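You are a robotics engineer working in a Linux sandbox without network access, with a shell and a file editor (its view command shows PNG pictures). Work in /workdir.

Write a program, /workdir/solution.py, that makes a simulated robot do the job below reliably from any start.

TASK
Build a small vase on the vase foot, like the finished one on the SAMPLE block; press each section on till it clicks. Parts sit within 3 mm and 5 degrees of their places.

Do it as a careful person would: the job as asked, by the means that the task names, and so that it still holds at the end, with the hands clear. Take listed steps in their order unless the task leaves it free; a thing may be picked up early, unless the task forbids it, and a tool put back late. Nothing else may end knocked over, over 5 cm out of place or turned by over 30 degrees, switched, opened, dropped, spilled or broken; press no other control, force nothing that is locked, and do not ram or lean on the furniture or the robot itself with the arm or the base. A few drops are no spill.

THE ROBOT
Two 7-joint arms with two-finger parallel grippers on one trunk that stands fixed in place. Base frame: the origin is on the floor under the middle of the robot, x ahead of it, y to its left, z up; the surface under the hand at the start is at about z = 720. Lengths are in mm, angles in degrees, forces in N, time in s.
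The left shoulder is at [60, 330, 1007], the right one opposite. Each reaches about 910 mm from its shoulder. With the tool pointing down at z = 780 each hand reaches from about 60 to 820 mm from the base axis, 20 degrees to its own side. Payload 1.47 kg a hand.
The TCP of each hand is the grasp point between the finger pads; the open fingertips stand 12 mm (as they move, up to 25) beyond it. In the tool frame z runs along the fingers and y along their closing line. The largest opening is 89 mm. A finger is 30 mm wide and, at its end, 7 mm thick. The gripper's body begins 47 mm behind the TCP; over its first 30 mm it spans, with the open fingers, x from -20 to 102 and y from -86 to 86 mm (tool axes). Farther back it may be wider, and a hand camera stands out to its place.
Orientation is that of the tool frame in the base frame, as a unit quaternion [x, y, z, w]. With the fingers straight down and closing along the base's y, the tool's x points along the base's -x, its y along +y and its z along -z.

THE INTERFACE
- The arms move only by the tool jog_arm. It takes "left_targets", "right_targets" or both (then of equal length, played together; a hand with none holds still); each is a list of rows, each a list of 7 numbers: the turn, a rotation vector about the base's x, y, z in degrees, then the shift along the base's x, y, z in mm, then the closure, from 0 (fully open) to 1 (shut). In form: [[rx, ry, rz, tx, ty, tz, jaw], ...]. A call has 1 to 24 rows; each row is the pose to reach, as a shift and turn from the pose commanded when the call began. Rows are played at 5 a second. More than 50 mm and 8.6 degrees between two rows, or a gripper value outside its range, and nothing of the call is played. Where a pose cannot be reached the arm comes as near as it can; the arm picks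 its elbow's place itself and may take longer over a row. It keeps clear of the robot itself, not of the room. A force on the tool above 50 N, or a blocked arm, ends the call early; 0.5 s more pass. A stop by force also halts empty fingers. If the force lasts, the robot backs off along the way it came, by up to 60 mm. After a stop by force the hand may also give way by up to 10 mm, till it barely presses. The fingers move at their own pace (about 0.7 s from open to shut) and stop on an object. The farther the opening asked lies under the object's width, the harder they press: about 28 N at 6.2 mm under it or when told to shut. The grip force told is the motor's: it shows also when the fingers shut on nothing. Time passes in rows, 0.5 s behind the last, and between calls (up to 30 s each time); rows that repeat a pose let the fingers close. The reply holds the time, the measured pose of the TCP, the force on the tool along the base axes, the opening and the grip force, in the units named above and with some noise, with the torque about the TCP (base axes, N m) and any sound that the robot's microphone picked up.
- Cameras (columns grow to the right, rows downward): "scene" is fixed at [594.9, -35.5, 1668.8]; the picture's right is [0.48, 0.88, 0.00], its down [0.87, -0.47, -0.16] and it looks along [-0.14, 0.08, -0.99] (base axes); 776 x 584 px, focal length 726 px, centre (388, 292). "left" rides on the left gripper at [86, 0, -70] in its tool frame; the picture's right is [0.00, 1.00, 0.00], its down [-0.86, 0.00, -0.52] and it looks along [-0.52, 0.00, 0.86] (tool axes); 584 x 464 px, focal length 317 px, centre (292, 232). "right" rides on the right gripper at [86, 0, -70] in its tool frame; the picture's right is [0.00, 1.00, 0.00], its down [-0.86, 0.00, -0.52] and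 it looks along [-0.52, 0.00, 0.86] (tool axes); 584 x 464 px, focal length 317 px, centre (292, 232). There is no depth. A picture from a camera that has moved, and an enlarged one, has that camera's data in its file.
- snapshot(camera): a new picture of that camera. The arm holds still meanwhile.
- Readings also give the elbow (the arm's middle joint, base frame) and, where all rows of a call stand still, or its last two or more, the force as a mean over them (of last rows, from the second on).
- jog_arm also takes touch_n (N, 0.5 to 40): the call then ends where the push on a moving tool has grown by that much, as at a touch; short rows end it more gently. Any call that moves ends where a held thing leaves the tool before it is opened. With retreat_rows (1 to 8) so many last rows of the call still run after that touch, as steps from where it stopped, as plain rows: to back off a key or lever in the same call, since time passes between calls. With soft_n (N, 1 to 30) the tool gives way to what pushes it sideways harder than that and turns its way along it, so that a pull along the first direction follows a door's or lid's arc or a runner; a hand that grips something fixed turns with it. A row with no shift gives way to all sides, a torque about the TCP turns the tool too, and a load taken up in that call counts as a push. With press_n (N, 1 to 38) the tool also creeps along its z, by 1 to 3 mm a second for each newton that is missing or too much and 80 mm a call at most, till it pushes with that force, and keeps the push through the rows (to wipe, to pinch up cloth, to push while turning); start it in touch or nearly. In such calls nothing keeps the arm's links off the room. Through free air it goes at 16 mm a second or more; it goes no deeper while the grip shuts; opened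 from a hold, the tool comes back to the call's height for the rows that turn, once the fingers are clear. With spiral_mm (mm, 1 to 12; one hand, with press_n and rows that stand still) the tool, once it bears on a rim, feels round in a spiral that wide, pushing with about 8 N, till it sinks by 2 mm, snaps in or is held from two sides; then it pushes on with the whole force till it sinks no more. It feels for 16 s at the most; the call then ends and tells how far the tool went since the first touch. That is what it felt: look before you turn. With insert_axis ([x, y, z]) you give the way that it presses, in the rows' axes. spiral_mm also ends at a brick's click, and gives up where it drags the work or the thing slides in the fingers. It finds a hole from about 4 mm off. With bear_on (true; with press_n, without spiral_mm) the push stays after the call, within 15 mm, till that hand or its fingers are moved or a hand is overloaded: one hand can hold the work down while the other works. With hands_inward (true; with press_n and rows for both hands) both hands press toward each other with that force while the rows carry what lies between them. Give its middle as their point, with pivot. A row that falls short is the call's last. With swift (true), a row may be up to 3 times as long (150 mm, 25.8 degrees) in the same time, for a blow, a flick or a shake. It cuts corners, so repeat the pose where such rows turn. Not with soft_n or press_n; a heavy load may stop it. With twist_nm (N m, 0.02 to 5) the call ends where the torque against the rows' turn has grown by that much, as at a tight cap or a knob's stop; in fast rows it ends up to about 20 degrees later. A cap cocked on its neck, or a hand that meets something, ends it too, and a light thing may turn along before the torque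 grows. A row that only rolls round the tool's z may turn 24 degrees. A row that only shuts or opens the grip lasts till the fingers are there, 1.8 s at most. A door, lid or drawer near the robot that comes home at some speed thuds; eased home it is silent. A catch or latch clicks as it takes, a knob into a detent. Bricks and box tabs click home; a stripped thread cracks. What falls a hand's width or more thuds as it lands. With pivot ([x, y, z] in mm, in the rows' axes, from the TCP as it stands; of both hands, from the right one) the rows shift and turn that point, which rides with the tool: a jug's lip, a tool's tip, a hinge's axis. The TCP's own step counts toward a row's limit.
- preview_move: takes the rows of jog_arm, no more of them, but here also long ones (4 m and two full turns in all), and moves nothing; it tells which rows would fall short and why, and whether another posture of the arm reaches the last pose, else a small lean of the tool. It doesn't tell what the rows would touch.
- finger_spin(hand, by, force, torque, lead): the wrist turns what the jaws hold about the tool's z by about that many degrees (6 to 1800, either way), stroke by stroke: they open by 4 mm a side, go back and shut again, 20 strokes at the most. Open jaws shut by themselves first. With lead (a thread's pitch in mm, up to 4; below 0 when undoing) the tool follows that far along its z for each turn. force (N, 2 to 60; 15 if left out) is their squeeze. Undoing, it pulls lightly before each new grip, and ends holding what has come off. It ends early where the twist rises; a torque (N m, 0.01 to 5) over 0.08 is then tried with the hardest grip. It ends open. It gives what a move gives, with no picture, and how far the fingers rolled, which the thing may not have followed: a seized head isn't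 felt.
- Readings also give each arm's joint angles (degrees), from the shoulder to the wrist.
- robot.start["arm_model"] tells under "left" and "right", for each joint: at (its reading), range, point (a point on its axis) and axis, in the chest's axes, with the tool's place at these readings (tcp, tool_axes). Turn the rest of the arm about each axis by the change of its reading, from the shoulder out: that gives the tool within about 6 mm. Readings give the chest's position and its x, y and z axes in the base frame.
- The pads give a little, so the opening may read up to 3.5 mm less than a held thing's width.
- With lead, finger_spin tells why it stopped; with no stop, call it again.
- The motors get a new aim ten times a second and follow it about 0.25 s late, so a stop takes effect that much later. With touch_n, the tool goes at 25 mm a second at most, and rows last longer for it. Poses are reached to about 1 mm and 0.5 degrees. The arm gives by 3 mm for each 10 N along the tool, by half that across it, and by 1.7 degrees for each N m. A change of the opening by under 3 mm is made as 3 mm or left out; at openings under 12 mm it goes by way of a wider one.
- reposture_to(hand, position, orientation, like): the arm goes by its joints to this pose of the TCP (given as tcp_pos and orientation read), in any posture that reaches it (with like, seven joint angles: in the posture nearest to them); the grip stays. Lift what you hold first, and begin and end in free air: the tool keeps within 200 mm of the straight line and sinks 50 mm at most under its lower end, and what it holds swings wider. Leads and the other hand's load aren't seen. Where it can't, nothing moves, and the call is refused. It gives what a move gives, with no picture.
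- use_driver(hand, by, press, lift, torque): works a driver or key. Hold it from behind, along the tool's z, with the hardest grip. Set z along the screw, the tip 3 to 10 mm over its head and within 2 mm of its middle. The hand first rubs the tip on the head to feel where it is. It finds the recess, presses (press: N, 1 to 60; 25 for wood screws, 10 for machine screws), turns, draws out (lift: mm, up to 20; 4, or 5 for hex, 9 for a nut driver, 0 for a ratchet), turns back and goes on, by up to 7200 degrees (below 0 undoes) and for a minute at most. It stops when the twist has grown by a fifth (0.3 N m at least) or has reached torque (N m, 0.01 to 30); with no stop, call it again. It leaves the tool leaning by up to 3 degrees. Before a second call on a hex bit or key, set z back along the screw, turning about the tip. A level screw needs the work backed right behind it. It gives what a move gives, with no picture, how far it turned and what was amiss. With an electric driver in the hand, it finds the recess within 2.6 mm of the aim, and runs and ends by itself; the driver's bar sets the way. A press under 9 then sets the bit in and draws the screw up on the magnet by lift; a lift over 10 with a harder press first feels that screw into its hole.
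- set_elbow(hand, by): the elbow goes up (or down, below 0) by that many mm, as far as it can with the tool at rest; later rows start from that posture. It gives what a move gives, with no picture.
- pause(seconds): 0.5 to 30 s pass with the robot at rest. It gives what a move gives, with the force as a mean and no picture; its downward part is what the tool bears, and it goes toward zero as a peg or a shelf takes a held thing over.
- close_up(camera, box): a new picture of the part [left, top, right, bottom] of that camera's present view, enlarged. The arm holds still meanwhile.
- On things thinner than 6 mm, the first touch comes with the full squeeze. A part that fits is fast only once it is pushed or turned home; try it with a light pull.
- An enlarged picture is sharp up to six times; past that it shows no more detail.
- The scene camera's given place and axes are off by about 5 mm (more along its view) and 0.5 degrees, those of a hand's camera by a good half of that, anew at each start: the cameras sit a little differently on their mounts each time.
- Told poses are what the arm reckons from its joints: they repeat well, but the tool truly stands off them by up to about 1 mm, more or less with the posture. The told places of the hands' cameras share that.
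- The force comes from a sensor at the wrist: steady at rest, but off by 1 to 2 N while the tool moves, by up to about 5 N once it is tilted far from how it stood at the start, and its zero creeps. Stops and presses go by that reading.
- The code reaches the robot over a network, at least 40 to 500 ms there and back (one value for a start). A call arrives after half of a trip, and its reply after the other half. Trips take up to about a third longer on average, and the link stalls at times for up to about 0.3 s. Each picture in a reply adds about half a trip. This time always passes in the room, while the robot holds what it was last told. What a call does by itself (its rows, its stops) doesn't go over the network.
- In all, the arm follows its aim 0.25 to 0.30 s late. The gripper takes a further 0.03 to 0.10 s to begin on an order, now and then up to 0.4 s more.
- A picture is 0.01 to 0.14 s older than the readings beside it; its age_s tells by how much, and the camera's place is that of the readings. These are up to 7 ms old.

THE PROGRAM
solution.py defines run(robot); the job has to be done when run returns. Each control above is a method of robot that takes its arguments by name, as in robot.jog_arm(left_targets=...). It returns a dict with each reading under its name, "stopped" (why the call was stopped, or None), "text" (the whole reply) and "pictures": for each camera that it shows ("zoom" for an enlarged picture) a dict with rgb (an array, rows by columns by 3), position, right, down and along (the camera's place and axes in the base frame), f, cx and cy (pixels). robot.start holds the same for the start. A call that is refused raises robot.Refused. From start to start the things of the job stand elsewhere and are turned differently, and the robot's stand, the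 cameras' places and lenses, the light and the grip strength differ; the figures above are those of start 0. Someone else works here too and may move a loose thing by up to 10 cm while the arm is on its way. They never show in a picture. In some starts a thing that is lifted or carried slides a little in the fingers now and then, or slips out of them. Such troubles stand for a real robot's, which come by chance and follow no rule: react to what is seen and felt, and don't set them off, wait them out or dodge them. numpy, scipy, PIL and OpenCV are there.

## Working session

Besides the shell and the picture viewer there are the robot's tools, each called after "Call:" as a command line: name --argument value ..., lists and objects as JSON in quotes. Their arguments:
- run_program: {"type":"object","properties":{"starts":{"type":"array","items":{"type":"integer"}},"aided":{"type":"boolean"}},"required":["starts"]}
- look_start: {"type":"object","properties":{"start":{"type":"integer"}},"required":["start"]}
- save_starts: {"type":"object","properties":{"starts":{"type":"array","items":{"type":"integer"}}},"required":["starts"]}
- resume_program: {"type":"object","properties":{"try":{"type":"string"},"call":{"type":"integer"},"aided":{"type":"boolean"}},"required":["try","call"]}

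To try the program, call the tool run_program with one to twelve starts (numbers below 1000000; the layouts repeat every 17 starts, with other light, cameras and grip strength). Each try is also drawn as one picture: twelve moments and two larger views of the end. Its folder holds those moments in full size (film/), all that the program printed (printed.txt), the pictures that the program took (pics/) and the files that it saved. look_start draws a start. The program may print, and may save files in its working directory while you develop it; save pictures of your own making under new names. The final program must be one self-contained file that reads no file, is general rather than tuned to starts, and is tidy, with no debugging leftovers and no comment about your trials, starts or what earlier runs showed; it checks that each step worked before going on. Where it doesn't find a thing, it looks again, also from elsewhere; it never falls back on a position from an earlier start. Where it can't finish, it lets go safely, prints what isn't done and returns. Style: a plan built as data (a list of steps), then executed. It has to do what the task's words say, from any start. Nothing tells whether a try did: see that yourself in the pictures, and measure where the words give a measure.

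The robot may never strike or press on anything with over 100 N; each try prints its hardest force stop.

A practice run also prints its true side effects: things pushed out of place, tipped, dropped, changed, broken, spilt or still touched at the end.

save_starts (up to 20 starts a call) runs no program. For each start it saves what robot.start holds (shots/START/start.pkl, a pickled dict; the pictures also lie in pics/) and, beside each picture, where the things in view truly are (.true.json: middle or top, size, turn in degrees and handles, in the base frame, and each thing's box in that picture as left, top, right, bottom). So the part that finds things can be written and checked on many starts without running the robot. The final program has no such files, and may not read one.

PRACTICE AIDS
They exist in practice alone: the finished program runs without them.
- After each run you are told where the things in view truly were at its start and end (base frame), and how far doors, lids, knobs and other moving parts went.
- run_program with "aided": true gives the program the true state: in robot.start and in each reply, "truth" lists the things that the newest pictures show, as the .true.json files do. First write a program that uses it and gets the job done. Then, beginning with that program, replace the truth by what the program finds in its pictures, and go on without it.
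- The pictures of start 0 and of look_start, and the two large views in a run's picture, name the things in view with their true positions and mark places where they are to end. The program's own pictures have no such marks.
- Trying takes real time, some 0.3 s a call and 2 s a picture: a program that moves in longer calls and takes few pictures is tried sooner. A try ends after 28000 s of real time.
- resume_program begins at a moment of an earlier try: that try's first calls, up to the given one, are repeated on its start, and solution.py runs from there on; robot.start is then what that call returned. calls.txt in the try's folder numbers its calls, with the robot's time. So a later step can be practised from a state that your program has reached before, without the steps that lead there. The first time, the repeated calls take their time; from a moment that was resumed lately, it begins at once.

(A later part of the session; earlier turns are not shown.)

```bash
cd /workdir; wc -l src/*.py; grep -n "places" src/*.py
```

```text
    69 src/10_head.py
   226 src/20_shapes.py
   249 src/25_motion.py
   303 src/30_vision.py
   311 src/35_survey.py
   160 src/50_arm.py
   287 src/60_grips.py
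   534 src/70_skills.py
  2139 total
src/25_motion.py:114:    places: np.ndarray     # where sections have stood, which is surely on the table
src/25_motion.py:121:        cv2.fillConvexPoly(unknown, cv2.convexHull(np.stack(map_cells(self.places)[::-1], 1).astype(np.int32)), 0)
src/25_motion.py:132:    def room(self, places, tall_margin=0.0):
src/25_motion.py:134:        return np.min([self.clutter[map_cells(places)]] + [
src/25_motion.py:135:            apart(places, column) - column[2] - tall_margin * (column[3] > TABLE_Z + 70) for column in self.columns], 0)
src/25_motion.py:192:    places = shoulder[:2] + points[:, :1] * heading(points[:, 1])[:, :2]
src/25_motion.py:195:    return np.vstack([near_ends, np.column_stack([places, points[:, 2], points[:, 3] + points[:, 1], points[:, 4]])])
src/35_survey.py:123:        self.places = []    # where sections have stood
src/35_survey.py:132:        places, errors = np.array(self.errors).transpose(1, 0, 2)
src/35_survey.py:133:        weights = 1 / (apart(points[..., None, :], places) ** 2 + 60.0 ** 2)
src/35_survey.py:183:        self.places += [part.middle for part in self.loose.values()
src/35_survey.py:184:                        if all(apart(part.middle, place) > 20 for place in self.places)]
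src/35_survey.py:248:        return Obstacles(np.array(columns).reshape(-1, 4), self.clutter, np.array(self.places), self.snags)
src/35_survey.py:251:        """A few roomy spots in easy reach of a hand; they lie between places where parts stood, so on the table."""
src/35_survey.py:252:        places = np.array([*self.places, self.stack.base])
src/35_survey.py:253:        spots = (0.45 * (places[:, None] + places) + 0.1 * places.mean(0)).reshape(-1, 3) * [1, 1, 0] + TABLE_Z * UP
```

```bash
cd /workdir; cat src/10_head.py src/20_shapes.py src/25_motion.py
```

```text
"""Builds the small brass vase on its foot, section by section.

Lengths are in mm, angles in degrees, forces in N.  A hand pose is the array
(x, y, z, yaw, tilt): the camera side of the hand faces the azimuth `yaw`, the
fingers lean that way by `tilt`, and their closing line stays level.
"""
from contextlib import suppress
from copy import copy
from dataclasses import dataclass, field
from functools import cache, cached_property

import cv2
import numpy as np
from scipy import ndimage
from scipy.optimize import least_squares
from scipy.sparse import csr_matrix
from scipy.sparse.csgraph import dijkstra
from scipy.spatial import ConvexHull
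from scipy.spatial.transform import Rotation

TABLE_Z = 720.0
UP = np.array([0.0, 0.0, 1.0])


class Trouble(Exception):
    """A step did not work out; the message says what was seen or felt."""


class OutOfReach(Trouble):
    """A hand could not get to a pose, though it met nothing."""


def unit(v):
    return v / np.maximum(np.linalg.norm(v, axis=-1, keepdims=True), 1e-9)


def wrap(angle):
    return (angle + 180.0) % 360.0 - 180.0


def heading(yaw):
    """Level unit vector(s) at an azimuth."""
    a = np.radians(yaw)
    return np.stack([np.cos(a), np.sin(a), np.zeros_like(a)], -1)


def azimuth(v):
    return np.degrees(np.arctan2(v[..., 1], v[..., 0]))


def angle_between(a, b):
    return np.degrees(np.arccos(np.clip(np.sum(a * b, -1), -1.0, 1.0)))


def apart(one, other):
    """The level distance between two points."""
    return np.linalg.norm(one[..., :2] - other[..., :2], axis=-1)


def disc(radius):
    return cv2.getStructuringElement(cv2.MORPH_ELLIPSE, (2 * round(radius) + 1,) * 2)


def frame_about(axis):
    """A right-handed frame with that axis as its third column."""
    first = unit(np.cross(axis, UP if abs(axis[2]) < 0.9 else [0.0, 1.0, 0.0]))
    return np.stack([first, np.cross(axis, first), axis], 1)


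# ---------------------------------------------------------------------------
# The parts, as solids of revolution
# ---------------------------------------------------------------------------

SPIGOT_LENGTH, JOINT_GAP = 8.0, 0.15
FLUTED, TRIM, SMOOTH, FAINT, PLAIN, SHARP = -1.0, -0.5, 0.0, 0.4, 1.0, 2.0


class Shape:
    """A turned part.

    `outer` runs up its outside and `inner` down its inside, as rows of (radius, height, look), where
    the look tells how clearly that circle shows in a picture.  A part does not rest on its trim.
    """

    def __init__(self, name, outer, inner):
        self.name = name
        rows = np.array([*outer, *inner], float)
        self.outline, self.looks = rows[:, :2], rows[:, 2]
        self.outer = self.outline[:len(outer)]
        self.outer_rows, self.inner_rows = rows[:len(outer)], rows[len(outer):]
        self.radius, self.height = self.outer.max(0)
        self.seat, self.spigot = self.height - SPIGOT_LENGTH, self.outer[-2, 0]
        sides = np.roll(self.outline, -1, 0) - self.outline
        self.normals = unit(np.stack([sides[:, 1], -sides[:, 0]], 1))
        solid = np.zeros((int(self.height * 10) + 21, int(self.radius * 10) + 21), np.uint8)
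        corners = np.round(self.outline * 10 + [0, 10]).astype(np.int32)
        solid = cv2.erode(cv2.fillPoly(solid, [corners], 1), np.ones((5, 5), np.uint8))
        rows, columns = np.nonzero(solid)
        self.weight_height = np.average(rows / 10 - 1, weights=columns)
        self.solid = cv2.polylines(solid, [corners[self.looks == FLUTED]], False, 1, 16).astype(bool)

    @cached_property
    def bearing_outline(self):
        """The section through what it can rest on, as rows of (across, along) from its centre of weight."""
        outside = self.outer[self.outer_rows[:, 2] != TRIM]
        return np.concatenate([outside, outside * [-1, 1]]) - [0.0, self.weight_height]

    @cached_property
    def rests(self):
        """The ways it can rest on a table, upright first: (elevation of its axis, height of its middle)."""
        hull = self.bearing_outline[ConvexHull(self.bearing_outline).vertices]
        middle, rests = (hull.min(0) + hull.max(0)) / 2, []
        for low, high in zip(hull, np.roll(hull, -1, 0)):
            side = unit(high - low)
            normal = np.array([side[1], -side[0]])
            if normal[0] > -0.01 and low @ side < 0.5 and high @ side > -0.5:
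                rests.append((np.degrees(np.arcsin(-normal[1])), (low - middle) @ normal))
        return sorted(rests, reverse=True)

    def poise(self, elevation):
        """How high its centre of weight stands when it touches the table with its axis at that elevation."""
        return (self.bearing_outline @ -heading(elevation)[:2]).max()

    def settles_to(self, elevation):
        """The rest into which it tips from that elevation."""
        way = np.sign(self.poise(elevation - 1) - self.poise(elevation + 1))
        return min(self.rests, key=lambda rest: abs(rest[0] - elevation) + 360 * ((rest[0] - elevation) * way < -1))

    def hides(self, points, eye):
        """Which points the part hides from the eye; all are in the part's frame."""
        toward, extent = unit(eye - points), np.hypot(self.radius, self.height / 2)
        first = np.maximum(np.sum((UP * self.height / 2 - points) * toward, 1, keepdims=True) - extent, 0.6)
        steps = np.linspace(0, 2 * extent, min(int(3 * extent), 200), dtype=np.float32)[:, None]
        rays = (points + toward * first)[:, None].astype(np.float32) + toward[:, None].astype(np.float32) * steps
        rows = np.clip(rays[..., 2] * 10 + 10.5, 0, self.solid.shape[0] - 1).astype(int)
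        columns = np.clip(np.hypot(rays[..., 0], rays[..., 1]) * 10 + 0.5, 0, self.solid.shape[1] - 1).astype(int)
        return self.solid[rows, columns].any(1)

    def edges(self, eye, spacing):
        """The creases and contours seen from the eye, in the part's frame: (points, tangents, weights)."""
        reach, bearing = np.hypot(eye[0], eye[1]), np.arctan2(eye[1], eye[0])
        rows = []
        for k, (r, z) in enumerate(self.outline):
            if r > 0 and self.looks[k] != FLUTED:
                turn = np.linspace(0, 2 * np.pi, int(2 * np.pi * r / spacing) + 1)[:-1]
                below, above = (n[0] * (reach * np.cos(turn - bearing) - r) + n[1] * (eye[2] - z) > 0
                                for n in (self.normals[k - 1], self.normals[k]))
                contour = (below != above) & (k < len(self.outer))
                weight = np.maximum(self.looks[k] * (below | above), PLAIN * contour)
                rows.append(np.broadcast_arrays(turn, r, z, 0.0, 1.0, 0.0, weight))
        for k, (low, high) in enumerate(zip(self.outer, self.outer[1:])):
            n = self.normals[k]
            excess = low[0] * n[0] - n[1] * (eye[2] - low[1])
            if abs(excess) < abs(n[0] * reach) and self.looks[k + 1] != FLUTED:
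                count = max(round(np.linalg.norm(high - low) / spacing), 1)
                share = (np.arange(count) + 0.5) / count
                r, z = (low + (high - low) * share[:, None]).T
                for turn in bearing + np.arccos(excess / (n[0] * reach)) * np.array([-1, 1]):
                    rows.append(np.broadcast_arrays(turn, r, z, -n[1], 0.0, n[0], PLAIN))
        turn, r, z, outward, around, upward, weights = np.concatenate(rows, 1)
        c, s = np.cos(turn), np.sin(turn)
        points = np.stack([r * c, r * s, z], 1)
        tangents = np.stack([outward * c - around * s, outward * s + around * c, upward], 1)
        seen = weights > 0
        seen[seen] = ~self.hides(points[seen], eye)
        return points[seen], tangents[seen], weights[seen]


def section(name, body, spigot, inside):
    """A part whose body ends in a flat seat and a chamfered spigot of that radius."""
    seat = body[-1][1]
    top = seat + SPIGOT_LENGTH
    return Shape(name, body + [(spigot, seat, FAINT), (spigot, top - 1.25, FAINT), (spigot - 0.8, top, PLAIN)],
                 [(inside[0][0], top, SHARP)] + inside)


FOOT = section("vase foot",
               [(28.4, 0, PLAIN), (28.8, 5.2, FAINT), (27.1, 7.1, FAINT), (24.3, 10.4, SMOOTH), (18.6, 25.8, PLAIN)],
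               15.85, [(13.74, 24.2, FAINT), (0, 24.2, SMOOTH), (0, 0, SMOOTH)])
CUP = section("lower belly cup",
              [(18.55, 0, PLAIN), (18.9, 5.9, SMOOTH), (22.2, 11, SMOOTH), (27.75, 23.05, PLAIN)],
              25.0, [(22.95, 16.8, PLAIN), (16.1, 8.6, PLAIN), (16.1, 0, PLAIN)])
BELLY = section("belly ring",
                [(27.75, 0, PLAIN), (29.35, 8.3, SMOOTH), (29.4, 15.7, SMOOTH), (28.85, 23.7, PLAIN)],
                23.65, [(21.6, 14, SMOOTH), (25.35, 8.7, SMOOTH), (25.35, 0, PLAIN)])
SHOULDER = section("shoulder ring",
                   [(28.75, 0, PLAIN), (25.4, 10.4, SMOOTH), (20.55, 23.85, PLAIN)],
                   14.97, [(12.92, 22, PLAIN), (24.2, 8.7, FAINT), (24.2, 0, PLAIN)])
CONE = section("neck cone",
               [(20.5, 0, PLAIN), (15.5, 16, SMOOTH), (11.87, 32.6, PLAIN)],
               7.57, [(5.5, 18.5, SMOOTH), (15.3, 8.7, FAINT), (15.3, 0, PLAIN)])
COLLAR = section("neck collar",
                 [(11.93, 0, PLAIN), (10.1, 13.2, SMOOTH), (11.5, 14.1, TRIM), (11.65, 15.9, TRIM),
                  (11.13, 16.8, TRIM), (9.83, 17.55, PLAIN)],
                 7.24, [(5.1, 11.3, SMOOTH), (7.85, 8.7, FAINT), (7.85, 0, PLAIN)])
BEAD = section("neck bead",
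               [(9.75, 0, PLAIN), (10.3, 1.4, TRIM), (11.75, 4.7, TRIM), (12.6, 8.7, SMOOTH),
                (11.7, 13.7, SMOOTH), (10.3, 16.5, SMOOTH), (9.55, 17.75, PLAIN)],
               6.8, [(4.75, 12, SMOOTH), (7.55, 8.7, FAINT), (7.55, 0, PLAIN)])
THROAT = section("throat tube",
                 [(9.1, 0, PLAIN), (10.35, 1.1, TRIM), (10.6, 2.05, TRIM), (10.2, 2.7, TRIM),
                  (8.8, 3.4, FAINT), (9.27, 13, SMOOTH), (10.8, 22.65, PLAIN)],
                 8.15, [(6.25, 9.5, SMOOTH), (7.1, 8.7, SMOOTH), (7.1, 0, PLAIN)])
MOUTH = Shape("fluted mouth",
              [(10.76, 0, PLAIN), (12.25, 8, SMOOTH), (14.8, 16, SMOOTH), (19, 22, FLUTED), (25, 27, FLUTED)],
              [(19, 23, FLUTED), (14.2, 16.5, FLUTED), (11.86, 11.45, SHARP), (8.45, 8.8, SHARP), (8.7, 0, PLAIN)])
SECTIONS = [FOOT, CUP, BELLY, SHOULDER, CONE, COLLAR, BEAD, THROAT, MOUTH]
LEVELS = np.cumsum([0.0] + [shape.seat + JOINT_GAP for shape in SECTIONS[:-1]])


@cache
def vase(count):
    """The shape of the first sections, pressed together."""
    top = count - 1
    outer = [SECTIONS[k].outer_rows[:None if k == top else -3] + [0, LEVELS[k], 0] for k in range(count)]
    inner = [SECTIONS[k].inner_rows[:-1 if k else None] * [1, 1, k == top] + [0, LEVELS[k], 0] for k in range(count)]
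    return Shape("vase", np.concatenate(outer), np.concatenate(inner[::-1]))


@dataclass
class Part:
    """A shape somewhere: `base` is the middle of its underside and `axis` points to its top."""
    shape: Shape
    base: np.ndarray
    axis: np.ndarray = field(default_factory=UP.copy)

    @property
    def frame(self):
        return frame_about(self.axis)

    @property
    def middle(self):
        return self.at(self.shape.height / 2)

    @property
    def top(self):
        return self.at(self.shape.height)

    @property
    def lean(self):
        return float(angle_between(self.axis, UP))

    def at(self, height):
        return self.base + self.axis * height

    def moved(self, shift, turn=(0.0, 0.0, 0.0)):
        """The part shifted, and turned about its middle by a rotation vector."""
        axis = Rotation.from_rotvec(turn, degrees=True).apply(self.axis)
        return Part(self.shape, self.middle + shift - axis * self.shape.height / 2, axis)

    def skin(self):
        """Points all over the outside."""
        r, z = self.shape.outer.T[..., None, None]
        return (self.base + (r * heading(np.arange(0.0, 360, 15)) + z * UP) @ self.frame.T).reshape(-1, 3)

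    def seen_from(self, position, axes):
        """The part in the frame of a tool; `carried_to` is the way back."""
        return Part(self.shape, (self.base - position) @ axes, self.axis @ axes)

    def carried_to(self, position, axes):
        return Part(self.shape, position + axes @ self.base, axes @ self.axis)

    def column(self, margin=0.0, depth=np.inf):
        """The upright cylinder around it, down to that depth below its top: (x, y, radius, top)."""
        skin = self.skin()
        top = skin[:, 2].max()
        return np.array([*self.middle[:2], apart(skin[skin[:, 2] > top - depth], self.middle).max() + margin, top])

    def hides(self, points, eye):
        return self.shape.hides((points - self.base) @ self.frame, (eye - self.base) @ self.frame)


def head_of(part):
    """The uppermost section of a part, which may be a stack of them."""
    count = next((k for k in range(1, len(SECTIONS) + 1) if part.shape is vase(k)), 0)
    return Part(SECTIONS[count - 1], part.at(LEVELS[count - 1]), part.axis) if count else part


def resting(shape, place, rest, direction=0.0):
    """A part on the table with its middle over `place` and, unless upright, its top toward that azimuth."""
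    elevation, height = rest
    axis = heading(direction) * np.cos(np.radians(elevation)) + UP * np.sin(np.radians(elevation))
    return Part(shape, np.array([*place[:2], TABLE_Z + height]) - axis * shape.height / 2, axis)


def is_upright(part):
    return part.lean < 10


def is_resting(part):
    """Whether a part lies on the table as it does when left alone, and not on or against something."""
    return any(abs(90 - part.lean - elevation) < 6 and abs(part.middle[2] - TABLE_Z - height) < 2
               for elevation, height in part.shape.rests)


# ---------------------------------------------------------------------------
# Reach, clearance and routes
# ---------------------------------------------------------------------------

SIDES = {"left": 1.0, "right": -1.0}
MAX_OPENING = 88.9
PAD_HALF_WIDTH = 16.0
UPPER_ARM, FOREARM, FOREARM_CRANK = 297.7, 351.2, np.radians(12.75)
WRIST_OFFSET, TOOL_LENGTH = 76.0, 246.8
CLUTTER_TOP, TRAVEL_HEIGHT, HIGH_UP = TABLE_Z + 32.0, 52.0, 1100.0
MAP_CORNER, MAP_CELL, MAP_CELLS = np.array([-200.0, -900.0]), 3.0, (500, 600)


def shoulder_of(side):
    return np.array([60.0, 330.0 * SIDES[side], 1007.0])


def parking_pose(side):
    return np.array([120.0, 640.0 * SIDES[side], HIGH_UP, 79.0 * SIDES[side], 0.0])


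def raised_pose(side, place):
    """An easy pose high above the table, on the way from the shoulder to a place."""
    yaw = SIDES[side] * np.clip(SIDES[side] * azimuth(place - shoulder_of(side)), -50, 79)
    return np.array([*(shoulder_of(side) + 440 * heading(yaw))[:2], HIGH_UP, yaw, 0.0])


def tool_axes(poses):
    """The tool's x, y and z as the columns of one matrix per pose."""
    out = heading(poses[..., 3])
    tilt = np.radians(poses[..., 4])[..., None]
    x = out * np.cos(tilt) + UP * np.sin(tilt)
    z = out * np.sin(tilt) - UP * np.cos(tilt)
    return np.stack([x, np.cross(z, x), z], -1)


def shifted(poses, by):
    out = np.array(poses, float)
    out[..., :3] += by
    return out


def finger_tip(opening):
    """How far the fingertips stand beyond the TCP; the linkage swings them out as they close."""
    return np.sqrt(55.0 ** 2 - (opening / 2 - 9.0) ** 2) - 29.74


def posture(side, poses):
    """The elbow-up posture at each pose: (strain, points along the links).

    The strain is 0 for an easy pose and passes 1 where a joint nears a limit, the wrist would flip or the
    hand would meet the robot.
    """
    shoulder, axes = shoulder_of(side), tool_axes(poses)
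    x, z = axes[..., 0], axes[..., 2]
    back = poses[:, :3] - TOOL_LENGTH * z
    outward = heading(azimuth(poses[:, :3] - shoulder))
    offset = unit(np.cross(z, np.cross(UP, outward)))
    for _ in range(6):
        wrist = back - WRIST_OFFSET * offset
        span = np.linalg.norm(wrist - shoulder, axis=1, keepdims=True)
        line = (wrist - shoulder) / span
        normal = unit(np.cross(UP, line))
        along = np.clip((UPPER_ARM ** 2 - FOREARM ** 2 + span ** 2) / (2 * span), -UPPER_ARM, UPPER_ARM)
        elbow = shoulder + line * along + np.cross(line, normal) * np.sqrt(UPPER_ARM ** 2 - along ** 2)
        bone = unit(wrist - elbow)
        forearm = bone * np.cos(FOREARM_CRANK) + np.cross(normal, bone) * np.sin(FOREARM_CRANK)
        offset = unit(forearm - z * np.sum(forearm * z, 1, keepdims=True))
    bend = angle_between(forearm, z)
    twist = angle_between(unit(np.cross(forearm, z)), normal)
    turn = poses[:, 3] - azimuth(outward)
    roll = np.degrees(np.arctan2(np.sum(np.cross(x, offset) * z, 1), np.sum(x * offset, 1)))
    roll = turn + wrap(roll - turn)
    beside = apart(wrist, shoulder)
    from_other = apart(np.stack([back, poses[:, :3]]), shoulder * [1, -1, 1]).min(0)
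    strain = np.max([(span[:, 0] - 590) / 50, (260 - beside) / 90, (35 - bend) / 23, (bend - 120) / 30,
                     (twist - 55) / 85, (np.abs(roll) - 80) / 125, (290 - from_other) / 80, (110 - back[:, 0]) / 70,
                     np.zeros(len(poses))], 0)
    steps = np.linspace(0, 1, 8)[None, :, None]
    links = np.concatenate([back[:, None] + (wrist - back)[:, None] * steps[:, 3::3],
                            wrist[:, None] + (elbow - wrist)[:, None] * steps], 1)
    return strain, links


def hand_spheres(opening):
    """Rows of (x, y, z, radius) in the tool frame that enclose the hand, with room to spare."""
    tip, half = finger_tip(opening), opening / 2
    knuckle = np.interp(opening, [0, 27, 58, 89], [52, 65, 77, 86])
    knuckle_z = np.interp(opening, [0, 27, 58, 89], [-39, -44, -53, -66])
    rows = []
    for s in (-1, 1):
        rows += [(x, s * (half + 3.5), tip - z, 4.5) for x in (-12.5, -6, 0, 6, 12.5) for z in (4, 12, 22, 33)]
        rows += [(x, s * (half + 9), tip - z, 6) for x in (-5, 5) for z in (14, 24, 34)]
        rows += [(0, s * (half + 10), tip - 44, 17), (0, s * (knuckle - 8), knuckle_z, 17),
                 (0, s * (half + knuckle) / 2, (tip - 44 + knuckle_z) / 2, 17)]
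    rows += [(x, y, -60, 20) for x in (-8, 18) for y in (-38, -13, 13, 38)]
    rows += [(x, y, z, 32) for x in (-7, 11) for y in (-26, 0, 26) for z in (-90, -125)]
    rows += [(-43, y, z, 22) for y in (-7, 7) for z in (-92, -108)]
    rows += [(93, 0, -81, 26), (70, 0, -98, 14), (52, 0, -110, 14)]
    rows += [(0, 0, z, 56) for z in (-165, -205, -250)]
    return np.array(rows, float)


def map_cells(points):
    cells = np.clip(np.round((points[..., :2] - MAP_CORNER) / MAP_CELL), 0, np.array(MAP_CELLS) - 1).astype(int)
    return cells[..., 0], cells[..., 1]


@dataclass
class Obstacles:
    """What a hand has to mind."""
    columns: np.ndarray    # upright cylinders, as rows of (x, y, radius, top)
    clutter: np.ndarray    # per cell of the table, the distance to low clutter
    places: np.ndarray     # where sections have stood, which is surely on the table
    snags: list            # hand poses that have been tried in vain

    @cached_property
    def overhang(self):
        """Per cell: how far beyond the table's edge it may lie."""
        unknown = np.ones(MAP_CELLS, np.uint8)
        cv2.fillConvexPoly(unknown, cv2.convexHull(np.stack(map_cells(self.places)[::-1], 1).astype(np.int32)), 0)
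        return np.maximum(cv2.distanceTransform(unknown, cv2.DIST_L2, 5) * MAP_CELL - 15, 0)

    @cached_property
    def hazard(self):
        """Per cell: how bad it is to carry a part there, where it might land on something or miss the table."""
        taken = np.zeros(MAP_CELLS, np.uint8)
        for column in self.columns:
            cv2.circle(taken, [int(k) for k in map_cells(column)[::-1]], round((column[2] + 25) / MAP_CELL), 1, -1)
        return 4 * ((taken > 0) | (self.clutter < 25) | (self.overhang > 0)) + np.minimum(self.overhang / 5, 8)

    def room(self, places, tall_margin=0.0):
        """How far each place lies from the nearest thing; tall things count as that much nearer."""
        return np.min([self.clutter[map_cells(places)]] + [
            apart(places, column) - column[2] - tall_margin * (column[3] > TABLE_Z + 70) for column in self.columns], 0)

    def snagged(self, poses):
        """What it costs each pose to be like those that have been tried in vain."""
        return sum(3 * np.cos(np.radians(poses[:, 3] - snag[3])) ** 2 * np.exp(-np.abs(poses[:, 4] - snag[4]) / 60)
                   * (apart(poses, snag) < 20) for snag in self.snags)

    def check(self, side, poses, spheres):
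        """Per pose of a hand made of these spheres: (strain, least gap to anything, height over the table).

        The clutter is known less surely than the columns, so it narrows a gap but never quite shuts it.
        """
        strain, links = posture(side, poses)
        centres = poses[:, None, :3] + np.einsum("nij,kj->nki", tool_axes(poses), spheres[:, :3])
        centres = np.concatenate([centres, links], 1)
        radii = np.concatenate([spheres[:, 3], np.full(links.shape[1], 70.0)])

        def gap_to(aside, top):
            above = centres[..., 2] - top
            distance = np.where((aside > 0) & (above > 0), np.hypot(aside, above), np.maximum(aside, above))
            return (distance - radii).min(1)

        gap = 5 * np.logaddexp(0, np.clip(gap_to(self.clutter[map_cells(centres)], CLUTTER_TOP), -20, 60) / 5) - 3
        for x, y, radius, top in self.columns:
            gap = np.minimum(gap, gap_to(np.hypot(centres[..., 0] - x, centres[..., 1] - y) - radius, top))
        return strain, gap, (centres[..., 2] - radii).min(1) - TABLE_Z

    def cost(self, side, poses, spheres):
        """How awkward each pose is; infinite where it is out of reach or uses up all the room to spare."""
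        strain, gap, height = self.check(side, poses, spheres)
        crowding = (np.clip(25 - gap, 0, 25) / 12) ** 2 + np.interp(gap, [-4.5, 0, 3], [20, 5, 0])
        return np.where((strain < 1) & (gap > -4.5) & (height > -2), 3 * strain ** 2 + strain + crowding, np.inf)

    def cost_with_lift(self, side, poses, spheres, lift):
        """The cost of each pose or of the one `lift` above it, whichever is higher."""
        return self.cost(side, np.vstack([poses, shifted(poses, UP * lift)]), spheres).reshape(2, -1).max(0)


def between(start, goal, step, turn):
    """Poses from after `start` to `goal`, no more than `step` and `turn` apart."""
    change = goal - start
    count = max(np.linalg.norm(change[:3]) / step, np.linalg.norm(change[3:]) / turn, 1)
    return start + change * np.linspace(0, 1, int(np.ceil(count)) + 1)[1:, None]


def way_points(side, start, goal, count, rng):
    """Poses scattered about the arc around the shoulder from start to goal, and above and behind both ends."""
    shoulder, ends = shoulder_of(side), np.array([start, goal])
    bearings = azimuth(ends[:, :3] - shoulder)
    polar = np.column_stack([apart(ends, shoulder), bearings, ends[:, 2], ends[:, 3] - bearings, ends[:, 4]])
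    share = np.clip(rng.uniform(-0.25, 1.25, (count, 1)), 0, 1)
    share = np.where(rng.random((count, 1)) < 0.3, rng.random((count, 5)), share)
    points = polar[0] + share * (polar[1] - polar[0])
    points += rng.random((count, 1)) ** 2 * rng.normal([-50, 0, 0, 0, 0], [120, 12, 0, 50, 20], (count, 5))
    kind = rng.integers(3, size=count)
    points[:, 2] = np.where(kind, ends[:, 2].min(), points[:, 2]) + rng.exponential(np.array([25, 20, 120])[kind])
    points = np.minimum(points, [polar[:, 0].max() + 60, np.inf, HIGH_UP, np.inf, np.inf])
    places = shoulder[:2] + points[:, :1] * heading(points[:, 1])[:, :2]
    near_ends = [shifted(end, way * length) for end in ends for way in (UP, -tool_axes(end)[:, 2])
                 for length in (15, 30, 60, 100, 160, 230)]
    return np.vstack([near_ends, np.column_stack([places, points[:, 2], points[:, 3] + points[:, 1], points[:, 4]])])


def cheapest_chain(nodes, neighbours, leg_cost, leg_is_clear):
    """The nodes along the cheapest clear way from the first to the last, going from neighbour to neighbour, or None."""
    distances = np.linalg.norm(nodes[:, None] - nodes, axis=2)
    near = (distances > 0) & (distances <= np.sort(distances, 1)[:, [min(neighbours, len(nodes) - 1)]])
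    a, b = np.nonzero(near | near.T)
    graph, checked = csr_matrix((leg_cost(nodes[a], nodes[b]), (a, b)), near.shape), set()
    while True:
        previous, chain = dijkstra(graph, indices=0, return_predecessors=True)[1], [len(nodes) - 1]
        while chain[0] > 0:
            chain.insert(0, previous[chain[0]])
        legs = set(zip(chain, chain[1:])) - checked
        if chain[0] < 0 or not legs:
            return None if chain[0] < 0 else nodes[chain]
        checked |= legs
        for a, b in legs:
            if not leg_is_clear(nodes[a], nodes[b]):
                graph[a, b] = graph[b, a] = np.inf


def find_route(side, start, goal, spheres, obstacles, laden, rng):
    """A chain of straight moves from start to goal that is in reach and clear, or None.

    A laden hand keeps low and over the bare table where it can.
    """
    ends = np.array([start, goal])
    end_strain, end_gap, end_height = obstacles.check(side, ends, spheres)

    def clear(poses):
        strain, gap, height = obstacles.check(side, poses, spheres)
        from_ends = np.linalg.norm(poses[:, None] - ends, axis=2)
        return ((strain <= max(1.0, end_strain.max() + 0.05))
                & (gap >= np.minimum(15.0, (end_gap - 1.5 + 0.1 * np.maximum(from_ends - 30, 0)).min(1)))
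                & (height >= np.minimum(TRAVEL_HEIGHT - 4, (end_height - 2.5 + 0.25 * from_ends).min(1))))

    def leg_is_clear(one, other):
        return clear(between(one, other, 10, 4)).all()

    def leg_cost(one, other):
        passed = np.linspace(one, other, 9)
        risk = np.maximum(passed[..., 2] - ends[:, 2].min(), 0) / 60 + obstacles.hazard[map_cells(passed)]
        return 10 + np.linalg.norm(other - one, axis=1) + laden * apart(one, other) * risk.mean(0)

    if not (laden and apart(start, goal) > 120) and leg_is_clear(start, goal):
        return goal[None]
    for count in (300, 1000):
        nodes = way_points(side, start, goal, 2 * count, rng)
        chain = cheapest_chain(np.vstack([start, nodes[clear(nodes)][:count], goal]), 16, leg_cost, leg_is_clear)
        if chain is not None:
            return cheapest_chain(chain, len(chain), leg_cost, leg_is_clear)[1:]
    return None
```

```bash
cd /workdir; cat src/30_vision.py
```

```text
# ---------------------------------------------------------------------------
# Finding parts in pictures by their edges
# ---------------------------------------------------------------------------

class View:
    """A picture, the camera's place (`eye`) and axes, and a point at the distance that matters."""

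    def __init__(self, picture, eye, axes, focus):
        self.rgb = np.asarray(picture["rgb"], np.float32)
        self.f, self.centre = picture["f"], np.array([picture["cx"], picture["cy"]]) - 0.5
        self.size = np.array(self.rgb.shape[1::-1])
        self.eye, self.axes = eye, axes
        self.scale = self.f / ((focus - eye) @ axes[:, 2])
        self.screens, self.accounted_for = [], []
        self.fields = {}

    def without(self, parts):
        """The view with the edges of these parts taken out."""
        view = copy(self)
        view.accounted_for, view.fields = parts, {}
        return view

    def remounted(self, mount):
        """The view with its camera shifted and turned by `mount`, in the camera's own axes."""
        view = copy(self)
        view.eye = self.eye + self.axes @ mount[:3]
        view.axes = self.axes @ Rotation.from_rotvec(mount[3:], degrees=True).as_matrix()
        return view

    def project(self, points):
        seen = (points - self.eye) @ self.axes
        return self.centre + self.f * seen[..., :2] / seen[..., 2:]

    def cast(self, pixels, through, normal=UP):
        """Where the rays of pixels meet a plane."""
        rays = (pixels - self.centre) / self.f @ self.axes[:, :2].T + self.axes[:, 2]
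        return self.eye + rays * ((through - self.eye) @ normal / (rays @ normal))[..., None]

    def levelled(self, part, height):
        """The part, moved along the line of sight until its middle is at that height."""
        return part.moved(self.cast(self.project(part.middle), height * UP) - part.middle)

    def shrunk(self, shrink):
        return cv2.resize(self.rgb, None, fx=shrink, fy=shrink, interpolation=cv2.INTER_AREA)

    def edge_field(self, shrink):
        """Per pixel of the shrunk picture: how clear an edge is there, as a vector at twice its normal's angle."""
        if shrink not in self.fields:
            red, green, blue = cv2.split(np.log(self.shrunk(shrink) + 0.5 * self.rgb.mean()))
            image = cv2.GaussianBlur(cv2.merge([(red + green + blue) / 3, red + green - 2 * blue]), (0, 0), 1.1)
            gx, gy = cv2.Sobel(image, -1, 1, 0) / 8, cv2.Sobel(image, -1, 0, 1) / 8
            doubled = np.stack([(gx * gx - gy * gy).sum(2), 2 * (gx * gy).sum(2)], 2)
            doubled /= cv2.dilate((gx * gx + gy * gy).sum(2), np.ones((5, 5), np.uint8))[..., None] + 0.02 ** 2
            doubled -= 0.7 * cv2.GaussianBlur(doubled, (0, 0), 4.0)
            for part in self.accounted_for:
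                points, normals, _ = self.edges_of(part, 0.5)
                known = np.zeros_like(doubled)
                columns, rows = ((self.project(points) + 0.5) * shrink).astype(int).T
                known[rows, columns] = doubled_angle(normals)
                known = unit(cv2.blur(known, (5, 5)))
                doubled -= known * np.maximum(np.sum(known * doubled, 2, keepdims=True), 0)
            self.fields[shrink] = doubled
        return self.fields[shrink]

    @cached_property
    def tints(self):
        """How much redder and how much yellower than the table around it each pixel is."""
        red, green, blue = cv2.split(np.log(cv2.GaussianBlur(self.rgb, (0, 0), 1.0) + 12))
        tints = []
        for tint in (red - green, green - blue):
            coarse = cv2.resize(tint, None, fx=0.2 / self.scale, fy=0.2 / self.scale, interpolation=cv2.INTER_AREA)
            table = ndimage.median_filter(coarse, footprint=np.tile([[1, 0], [0, 0]], (20, 20)), mode="reflect")
            tints.append(tint - cv2.resize(table, tuple(self.size.tolist())))
        return tints

    @cached_property
    def brass(self):
        red, yellow = self.tints
        return (yellow > 0.16) & (red < 0.45 * yellow + 0.01)

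    @cached_property
    def wood(self):
        red, yellow = self.tints
        return (red > 0.13) & (red > 0.6 * yellow)

    @cached_property
    def brass_field(self):
        """1 on brass, 0 off it, and in between on glare next to it."""
        glare = (self.rgb[..., :2].min(2) > 235) & (ndimage.maximum_filter(self.brass, round(16 * self.scale)) > 0)
        return np.maximum(self.brass, 0.7 * glare).astype(np.float32)

    def edges_of(self, part, spacing=0.8):
        """The part's edges that show in this view: (points, normals in the picture, weights)."""
        frame = part.frame
        points, tangents, weights = part.shape.edges((self.eye - part.base) @ frame, spacing)
        points, tangents = part.base + points @ frame.T, tangents @ frame.T
        along = self.project(points + 0.01 * tangents) - self.project(points)
        weights = weights * np.minimum(np.linalg.norm(along, axis=1) / (0.01 * self.scale), 1)
        seen = (np.abs(self.project(points) - self.size / 2) < self.size / 2 - 3).all(1)
        for screen in self.screens:
            seen[seen] = ~screen.hides(points[seen], self.eye)
        return points[seen], (unit(along) @ [[0, -1], [1, 0]])[seen], weights[seen]

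    def edge_strength(self, pixels, normals, shrink):
        at = (pixels[..., ::-1] + 0.5) * shrink - 0.5
        field_, doubled = self.edge_field(shrink), doubled_angle(normals)
        return sum(ndimage.map_coordinates(field_[..., k], np.moveaxis(at, -1, 0), order=1) * doubled[..., k]
                   for k in range(2))

    def shrink_to(self, pixels_per_mm):
        return min(1.0, pixels_per_mm / self.scale)


def doubled_angle(normals):
    x, y = normals[..., 0], normals[..., 1]
    return np.stack([x * x - y * y, 2 * x * y], -1)


def covered(view, part, to_canvas=np.asarray, size=None):
    """The mask of a part's outline in a view, or on a canvas of that size."""
    rings = np.round(to_canvas(view.project(part.skin()))).astype(np.int32).reshape(len(part.shape.outer), -1, 2)
    mask = np.zeros((view.size if size is None else size)[::-1], np.uint8)
    for pair in zip(rings, rings[1:]):
        cv2.fillConvexPoly(mask, cv2.convexHull(np.concatenate(pair)), 1)
    return mask


def silhouette(view, part, to_canvas, size, rim):
    """Weights that sum brass on a part's outside against brass in a band of width `rim` around it."""
    inside = covered(view, part, to_canvas, size)
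    distance = cv2.distanceTransform(1 - inside, cv2.DIST_L2, 3)
    around = (distance > 1) & (distance <= rim)
    if part.shape.outer_rows[-1, 2] != FLUTED:
        cv2.fillConvexPoly(inside, np.round(to_canvas(view.project(part.skin()[-24:]))).astype(np.int32), 0)
    return inside / max(inside.sum(), 1) - around / max(around.sum(), 1)


def match(view, part, reach, alone=True, normal=UP, pixels_per_mm=2.5):
    """Slides a part over the picture, in a plane and by up to `reach`: (score, the part where it fits best).

    Edges count, and for a part that is `alone` also its patch of brass.
    """
    shrink = view.shrink_to(pixels_per_mm)
    points, normals, weights = view.edges_of(part, 2.5 / pixels_per_mm)
    if weights.sum() < 10:
        return 0.0, part
    rim, room = (int(length * view.scale * shrink) + 1 for length in (3.0, reach))
    outline = (view.project(part.skin()) + 0.5) * shrink - 0.5
    corner = np.floor(outline.min(0)) - rim
    size = (np.ceil(outline.max(0)) + rim + 1 - corner).astype(int)

    def to_canvas(pixels):
        return (pixels + 0.5) * shrink - 0.5 - corner

    def scores(image, pattern):
        window = cv2.warpAffine(image, np.hstack([np.eye(2), (room - corner)[:, None]]),
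                                tuple((size + 2 * room).tolist()), flags=cv2.INTER_NEAREST)
        return cv2.matchTemplate(window, pattern.astype(np.float32), cv2.TM_CCORR)

    pattern = np.zeros((*size[::-1], 2))
    cells = np.round(to_canvas(view.project(points))).astype(int)
    np.add.at(pattern, (cells[:, 1], cells[:, 0]), doubled_angle(normals) * weights[:, None] / weights.sum())
    score = scores(view.edge_field(shrink), pattern)
    if alone:
        brass = cv2.resize(view.brass_field, None, fx=shrink, fy=shrink, interpolation=cv2.INTER_AREA)
        score += 0.4 * scores(brass, silhouette(view, part, to_canvas, size, rim))
    _, score, _, best = cv2.minMaxLoc(score)
    anchor = np.average(points, 0, weights)
    slid = view.cast(view.project(anchor) + (np.array(best) - room) / shrink, anchor, normal)
    return score, part.moved(slid - anchor)


def snap_edges(view, part, reach):
    """Pairs a part's edge points with the picture's edges nearby: (points, normals, pixels, weights in 1/mm)."""
    points, normals, weights = view.edges_of(part)
    pixels, shrink = view.project(points), view.shrink_to(min(3.0 / reach, 7.0))
    offsets = np.linspace(-1, 1, 21) * max(reach * view.scale, 1.5)
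    strength = view.edge_strength(pixels[:, None] + normals[:, None] * offsets[:, None], normals[:, None], shrink)
    best = (strength * (1 - 0.3 * np.linspace(-1, 1, 21) ** 2)).argmax(1)
    peak = strength[np.arange(len(best)), best]
    around = np.maximum(strength - 0.7 * peak[:, None], 0) * (np.abs(np.arange(21) - best[:, None]) < 5)
    offset = around @ offsets / (around.sum(1) + 1e-9)
    weights = np.sqrt(weights * np.clip(peak - 0.1, 0, 1) * (best > 0) * (best < 20)) / view.scale
    return points, normals, pixels + normals * offset[:, None], weights


def clarity(view, part):
    """How well the picture bears out a part's edges, from 0 to about 0.7."""
    points, normals, weights = view.edges_of(part)
    pixels = view.project(points)[:, None] + normals[:, None] * np.array([-0.6, 0, 0.6])[:, None]
    strength = view.edge_strength(pixels, normals[:, None], view.shrink_to(5.0)).max(1)
    return strength @ weights / (weights.sum() + 5)


def credit(view, part):
    """The clarity of a part that has been sought anywhere; it counts less where the outline holds little brass."""
    inside = covered(view, part)
    return clarity(view, part) * min(np.sum(view.brass_field * inside) / (0.35 * inside.sum() + 1), 1)


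def refine(views, parts, slack, reaches=(1.0, 0.6, 0.4), frame=np.eye(3), start=None):
    """Fits one part to the edges in all views, given where it roughly shows in each.

    `slack` tells how far `start`, or else the first of these, is likely off: three shifts and three turns, along the
    columns of `frame`.  It is moved by three times that at the most.
    """
    start, change = start or parts[0], np.zeros(6)

    def placed(change):
        return start.moved(frame @ (change * slack)[:3], frame @ (change * slack)[3:])

    def misses(change):
        fitted, rows = placed(change), [0.3 * change]
        for view, part, (points, normals, pixels, weights) in zip(views, parts, pairs):
            points = points - part.middle
            points = fitted.middle + points + np.cross(np.cross(part.axis, fitted.axis), points)
            rows.append(np.sum((view.project(points) - pixels) * normals, 1) * weights)
        return np.concatenate(rows)

    for reach in reaches:
        pairs = [snap_edges(view, part, reach) for view, part in zip(views, parts)]
        change = least_squares(misses, change, bounds=(-3, 3), loss="soft_l1", f_scale=0.1, max_nfev=10).x
        parts = [placed(change)] * len(views)
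    return parts[0]


def best_of(fits):
    """Of (score, part) pairs, the one that scores highest."""
    return max(fits, key=lambda fit: fit[0], default=(0.0, None))


def free_fit(view, shape, place, reach, known):
    """(clarity, part) for a shape within `reach` of a place, in whatever attitude fits best.

    The edges of the `known` parts do not count for its clarity.
    """
    coarse, rest_of_view, starts = 32 / np.hypot(shape.radius, shape.height / 2), view.without(known), []
    guesses = [resting(shape, place, (elevation, place[2] - TABLE_Z), direction) for elevation in range(-90, 91, 15)
               for direction in np.linspace(0, 360, max(round(24 * np.cos(np.radians(elevation))), 1), endpoint=False)]
    for searched, count in ((rest_of_view, 8), (view, 14)):
        fits = [match(searched, guess, reach, True, UP, coarse) for guess in guesses]
        for _, part in sorted(fits, key=lambda fit: -fit[0]):
            if len(starts) < count and all(angle_between(part.axis, other.axis) > 20
                                           or apart(part.middle, other.middle) > 6 for other in starts):
                starts.append(part)

    def polished(part):
        for step, fineness in ((6.0, 1.5 * coarse), (2.5, 2.5)):
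            turned = [part.moved(0, part.frame @ [a, b, 0] * step) for a in (-1, 0, 1) for b in (-1, 0, 1)]
            part = best_of(match(view, guess, 4, False, UP, fineness) for guess in turned)[1]
        part = refine([view], [part], np.array([2, 2, 3, 4, 4, 4.0]))
        return credit(rest_of_view, part), part

    return best_of(map(polished, starts))


def fit_mount(views, parts, height):
    """From views of one upright part at that height, each fitted alone: (the camera's error on its mount, the part)."""
    pairs = [snap_edges(view, part, 0.4) for view, part in zip(views, parts)]
    start = np.array([0, 0, 0, 0, 0, 0, *np.median([part.base for part in parts], 0)[:2], height])

    def misses(guess):
        return np.concatenate([
            np.sum((view.remounted(guess[:6]).project(points - part.base + guess[6:]) - pixels) * normals, 1)
            * weights * np.sqrt(25 / len(weights))
            for view, part, (points, normals, pixels, weights) in zip(views, parts, pairs)]
            + [(guess - start) / [2.5, 2.5, 5, 0.22, 0.22, 0.25, 20, 20, 0.25]])

    best = least_squares(misses, start).x
    return best[:6], Part(parts[0].shape, best[6:])


class Camera:
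    """A camera that stands fixed."""

    def __init__(self, robot, name):
        self.robot, self.name = robot, name
        self.lens = robot.start["pictures"][name]

    def view_of(self, picture, focus):
        return View(picture, np.array(picture["position"], float), camera_axes(picture), focus)

    def foreseen(self, focus):
        """What the whole picture covers now, without taking one."""
        return self.view_of(self.lens, focus)

    def overview(self):
        picture = self.robot.snapshot(camera=self.name)["pictures"][self.name]
        return self.view_of(picture, self.foreseen(UP).cast(np.array([picture["cx"], picture["cy"]]), TABLE_Z * UP))

    def close_up(self, focus, span):
        """An enlarged picture, about `span` mm high around a point."""
        whole = self.foreseen(focus)
        half = whole.size * np.clip(span * whole.scale / whole.size[1], 1 / 6, 1) / 2
        middle = np.clip(whole.project(focus), half, whole.size - half)
        box = np.round([*(middle - half), *(middle + half)]).astype(int).tolist()
        return self.view_of(self.robot.close_up(camera=self.name, box=box)["pictures"]["zoom"], focus)


def camera_axes(picture):
    return np.array([picture["right"], picture["down"], picture["along"]], float).T
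```

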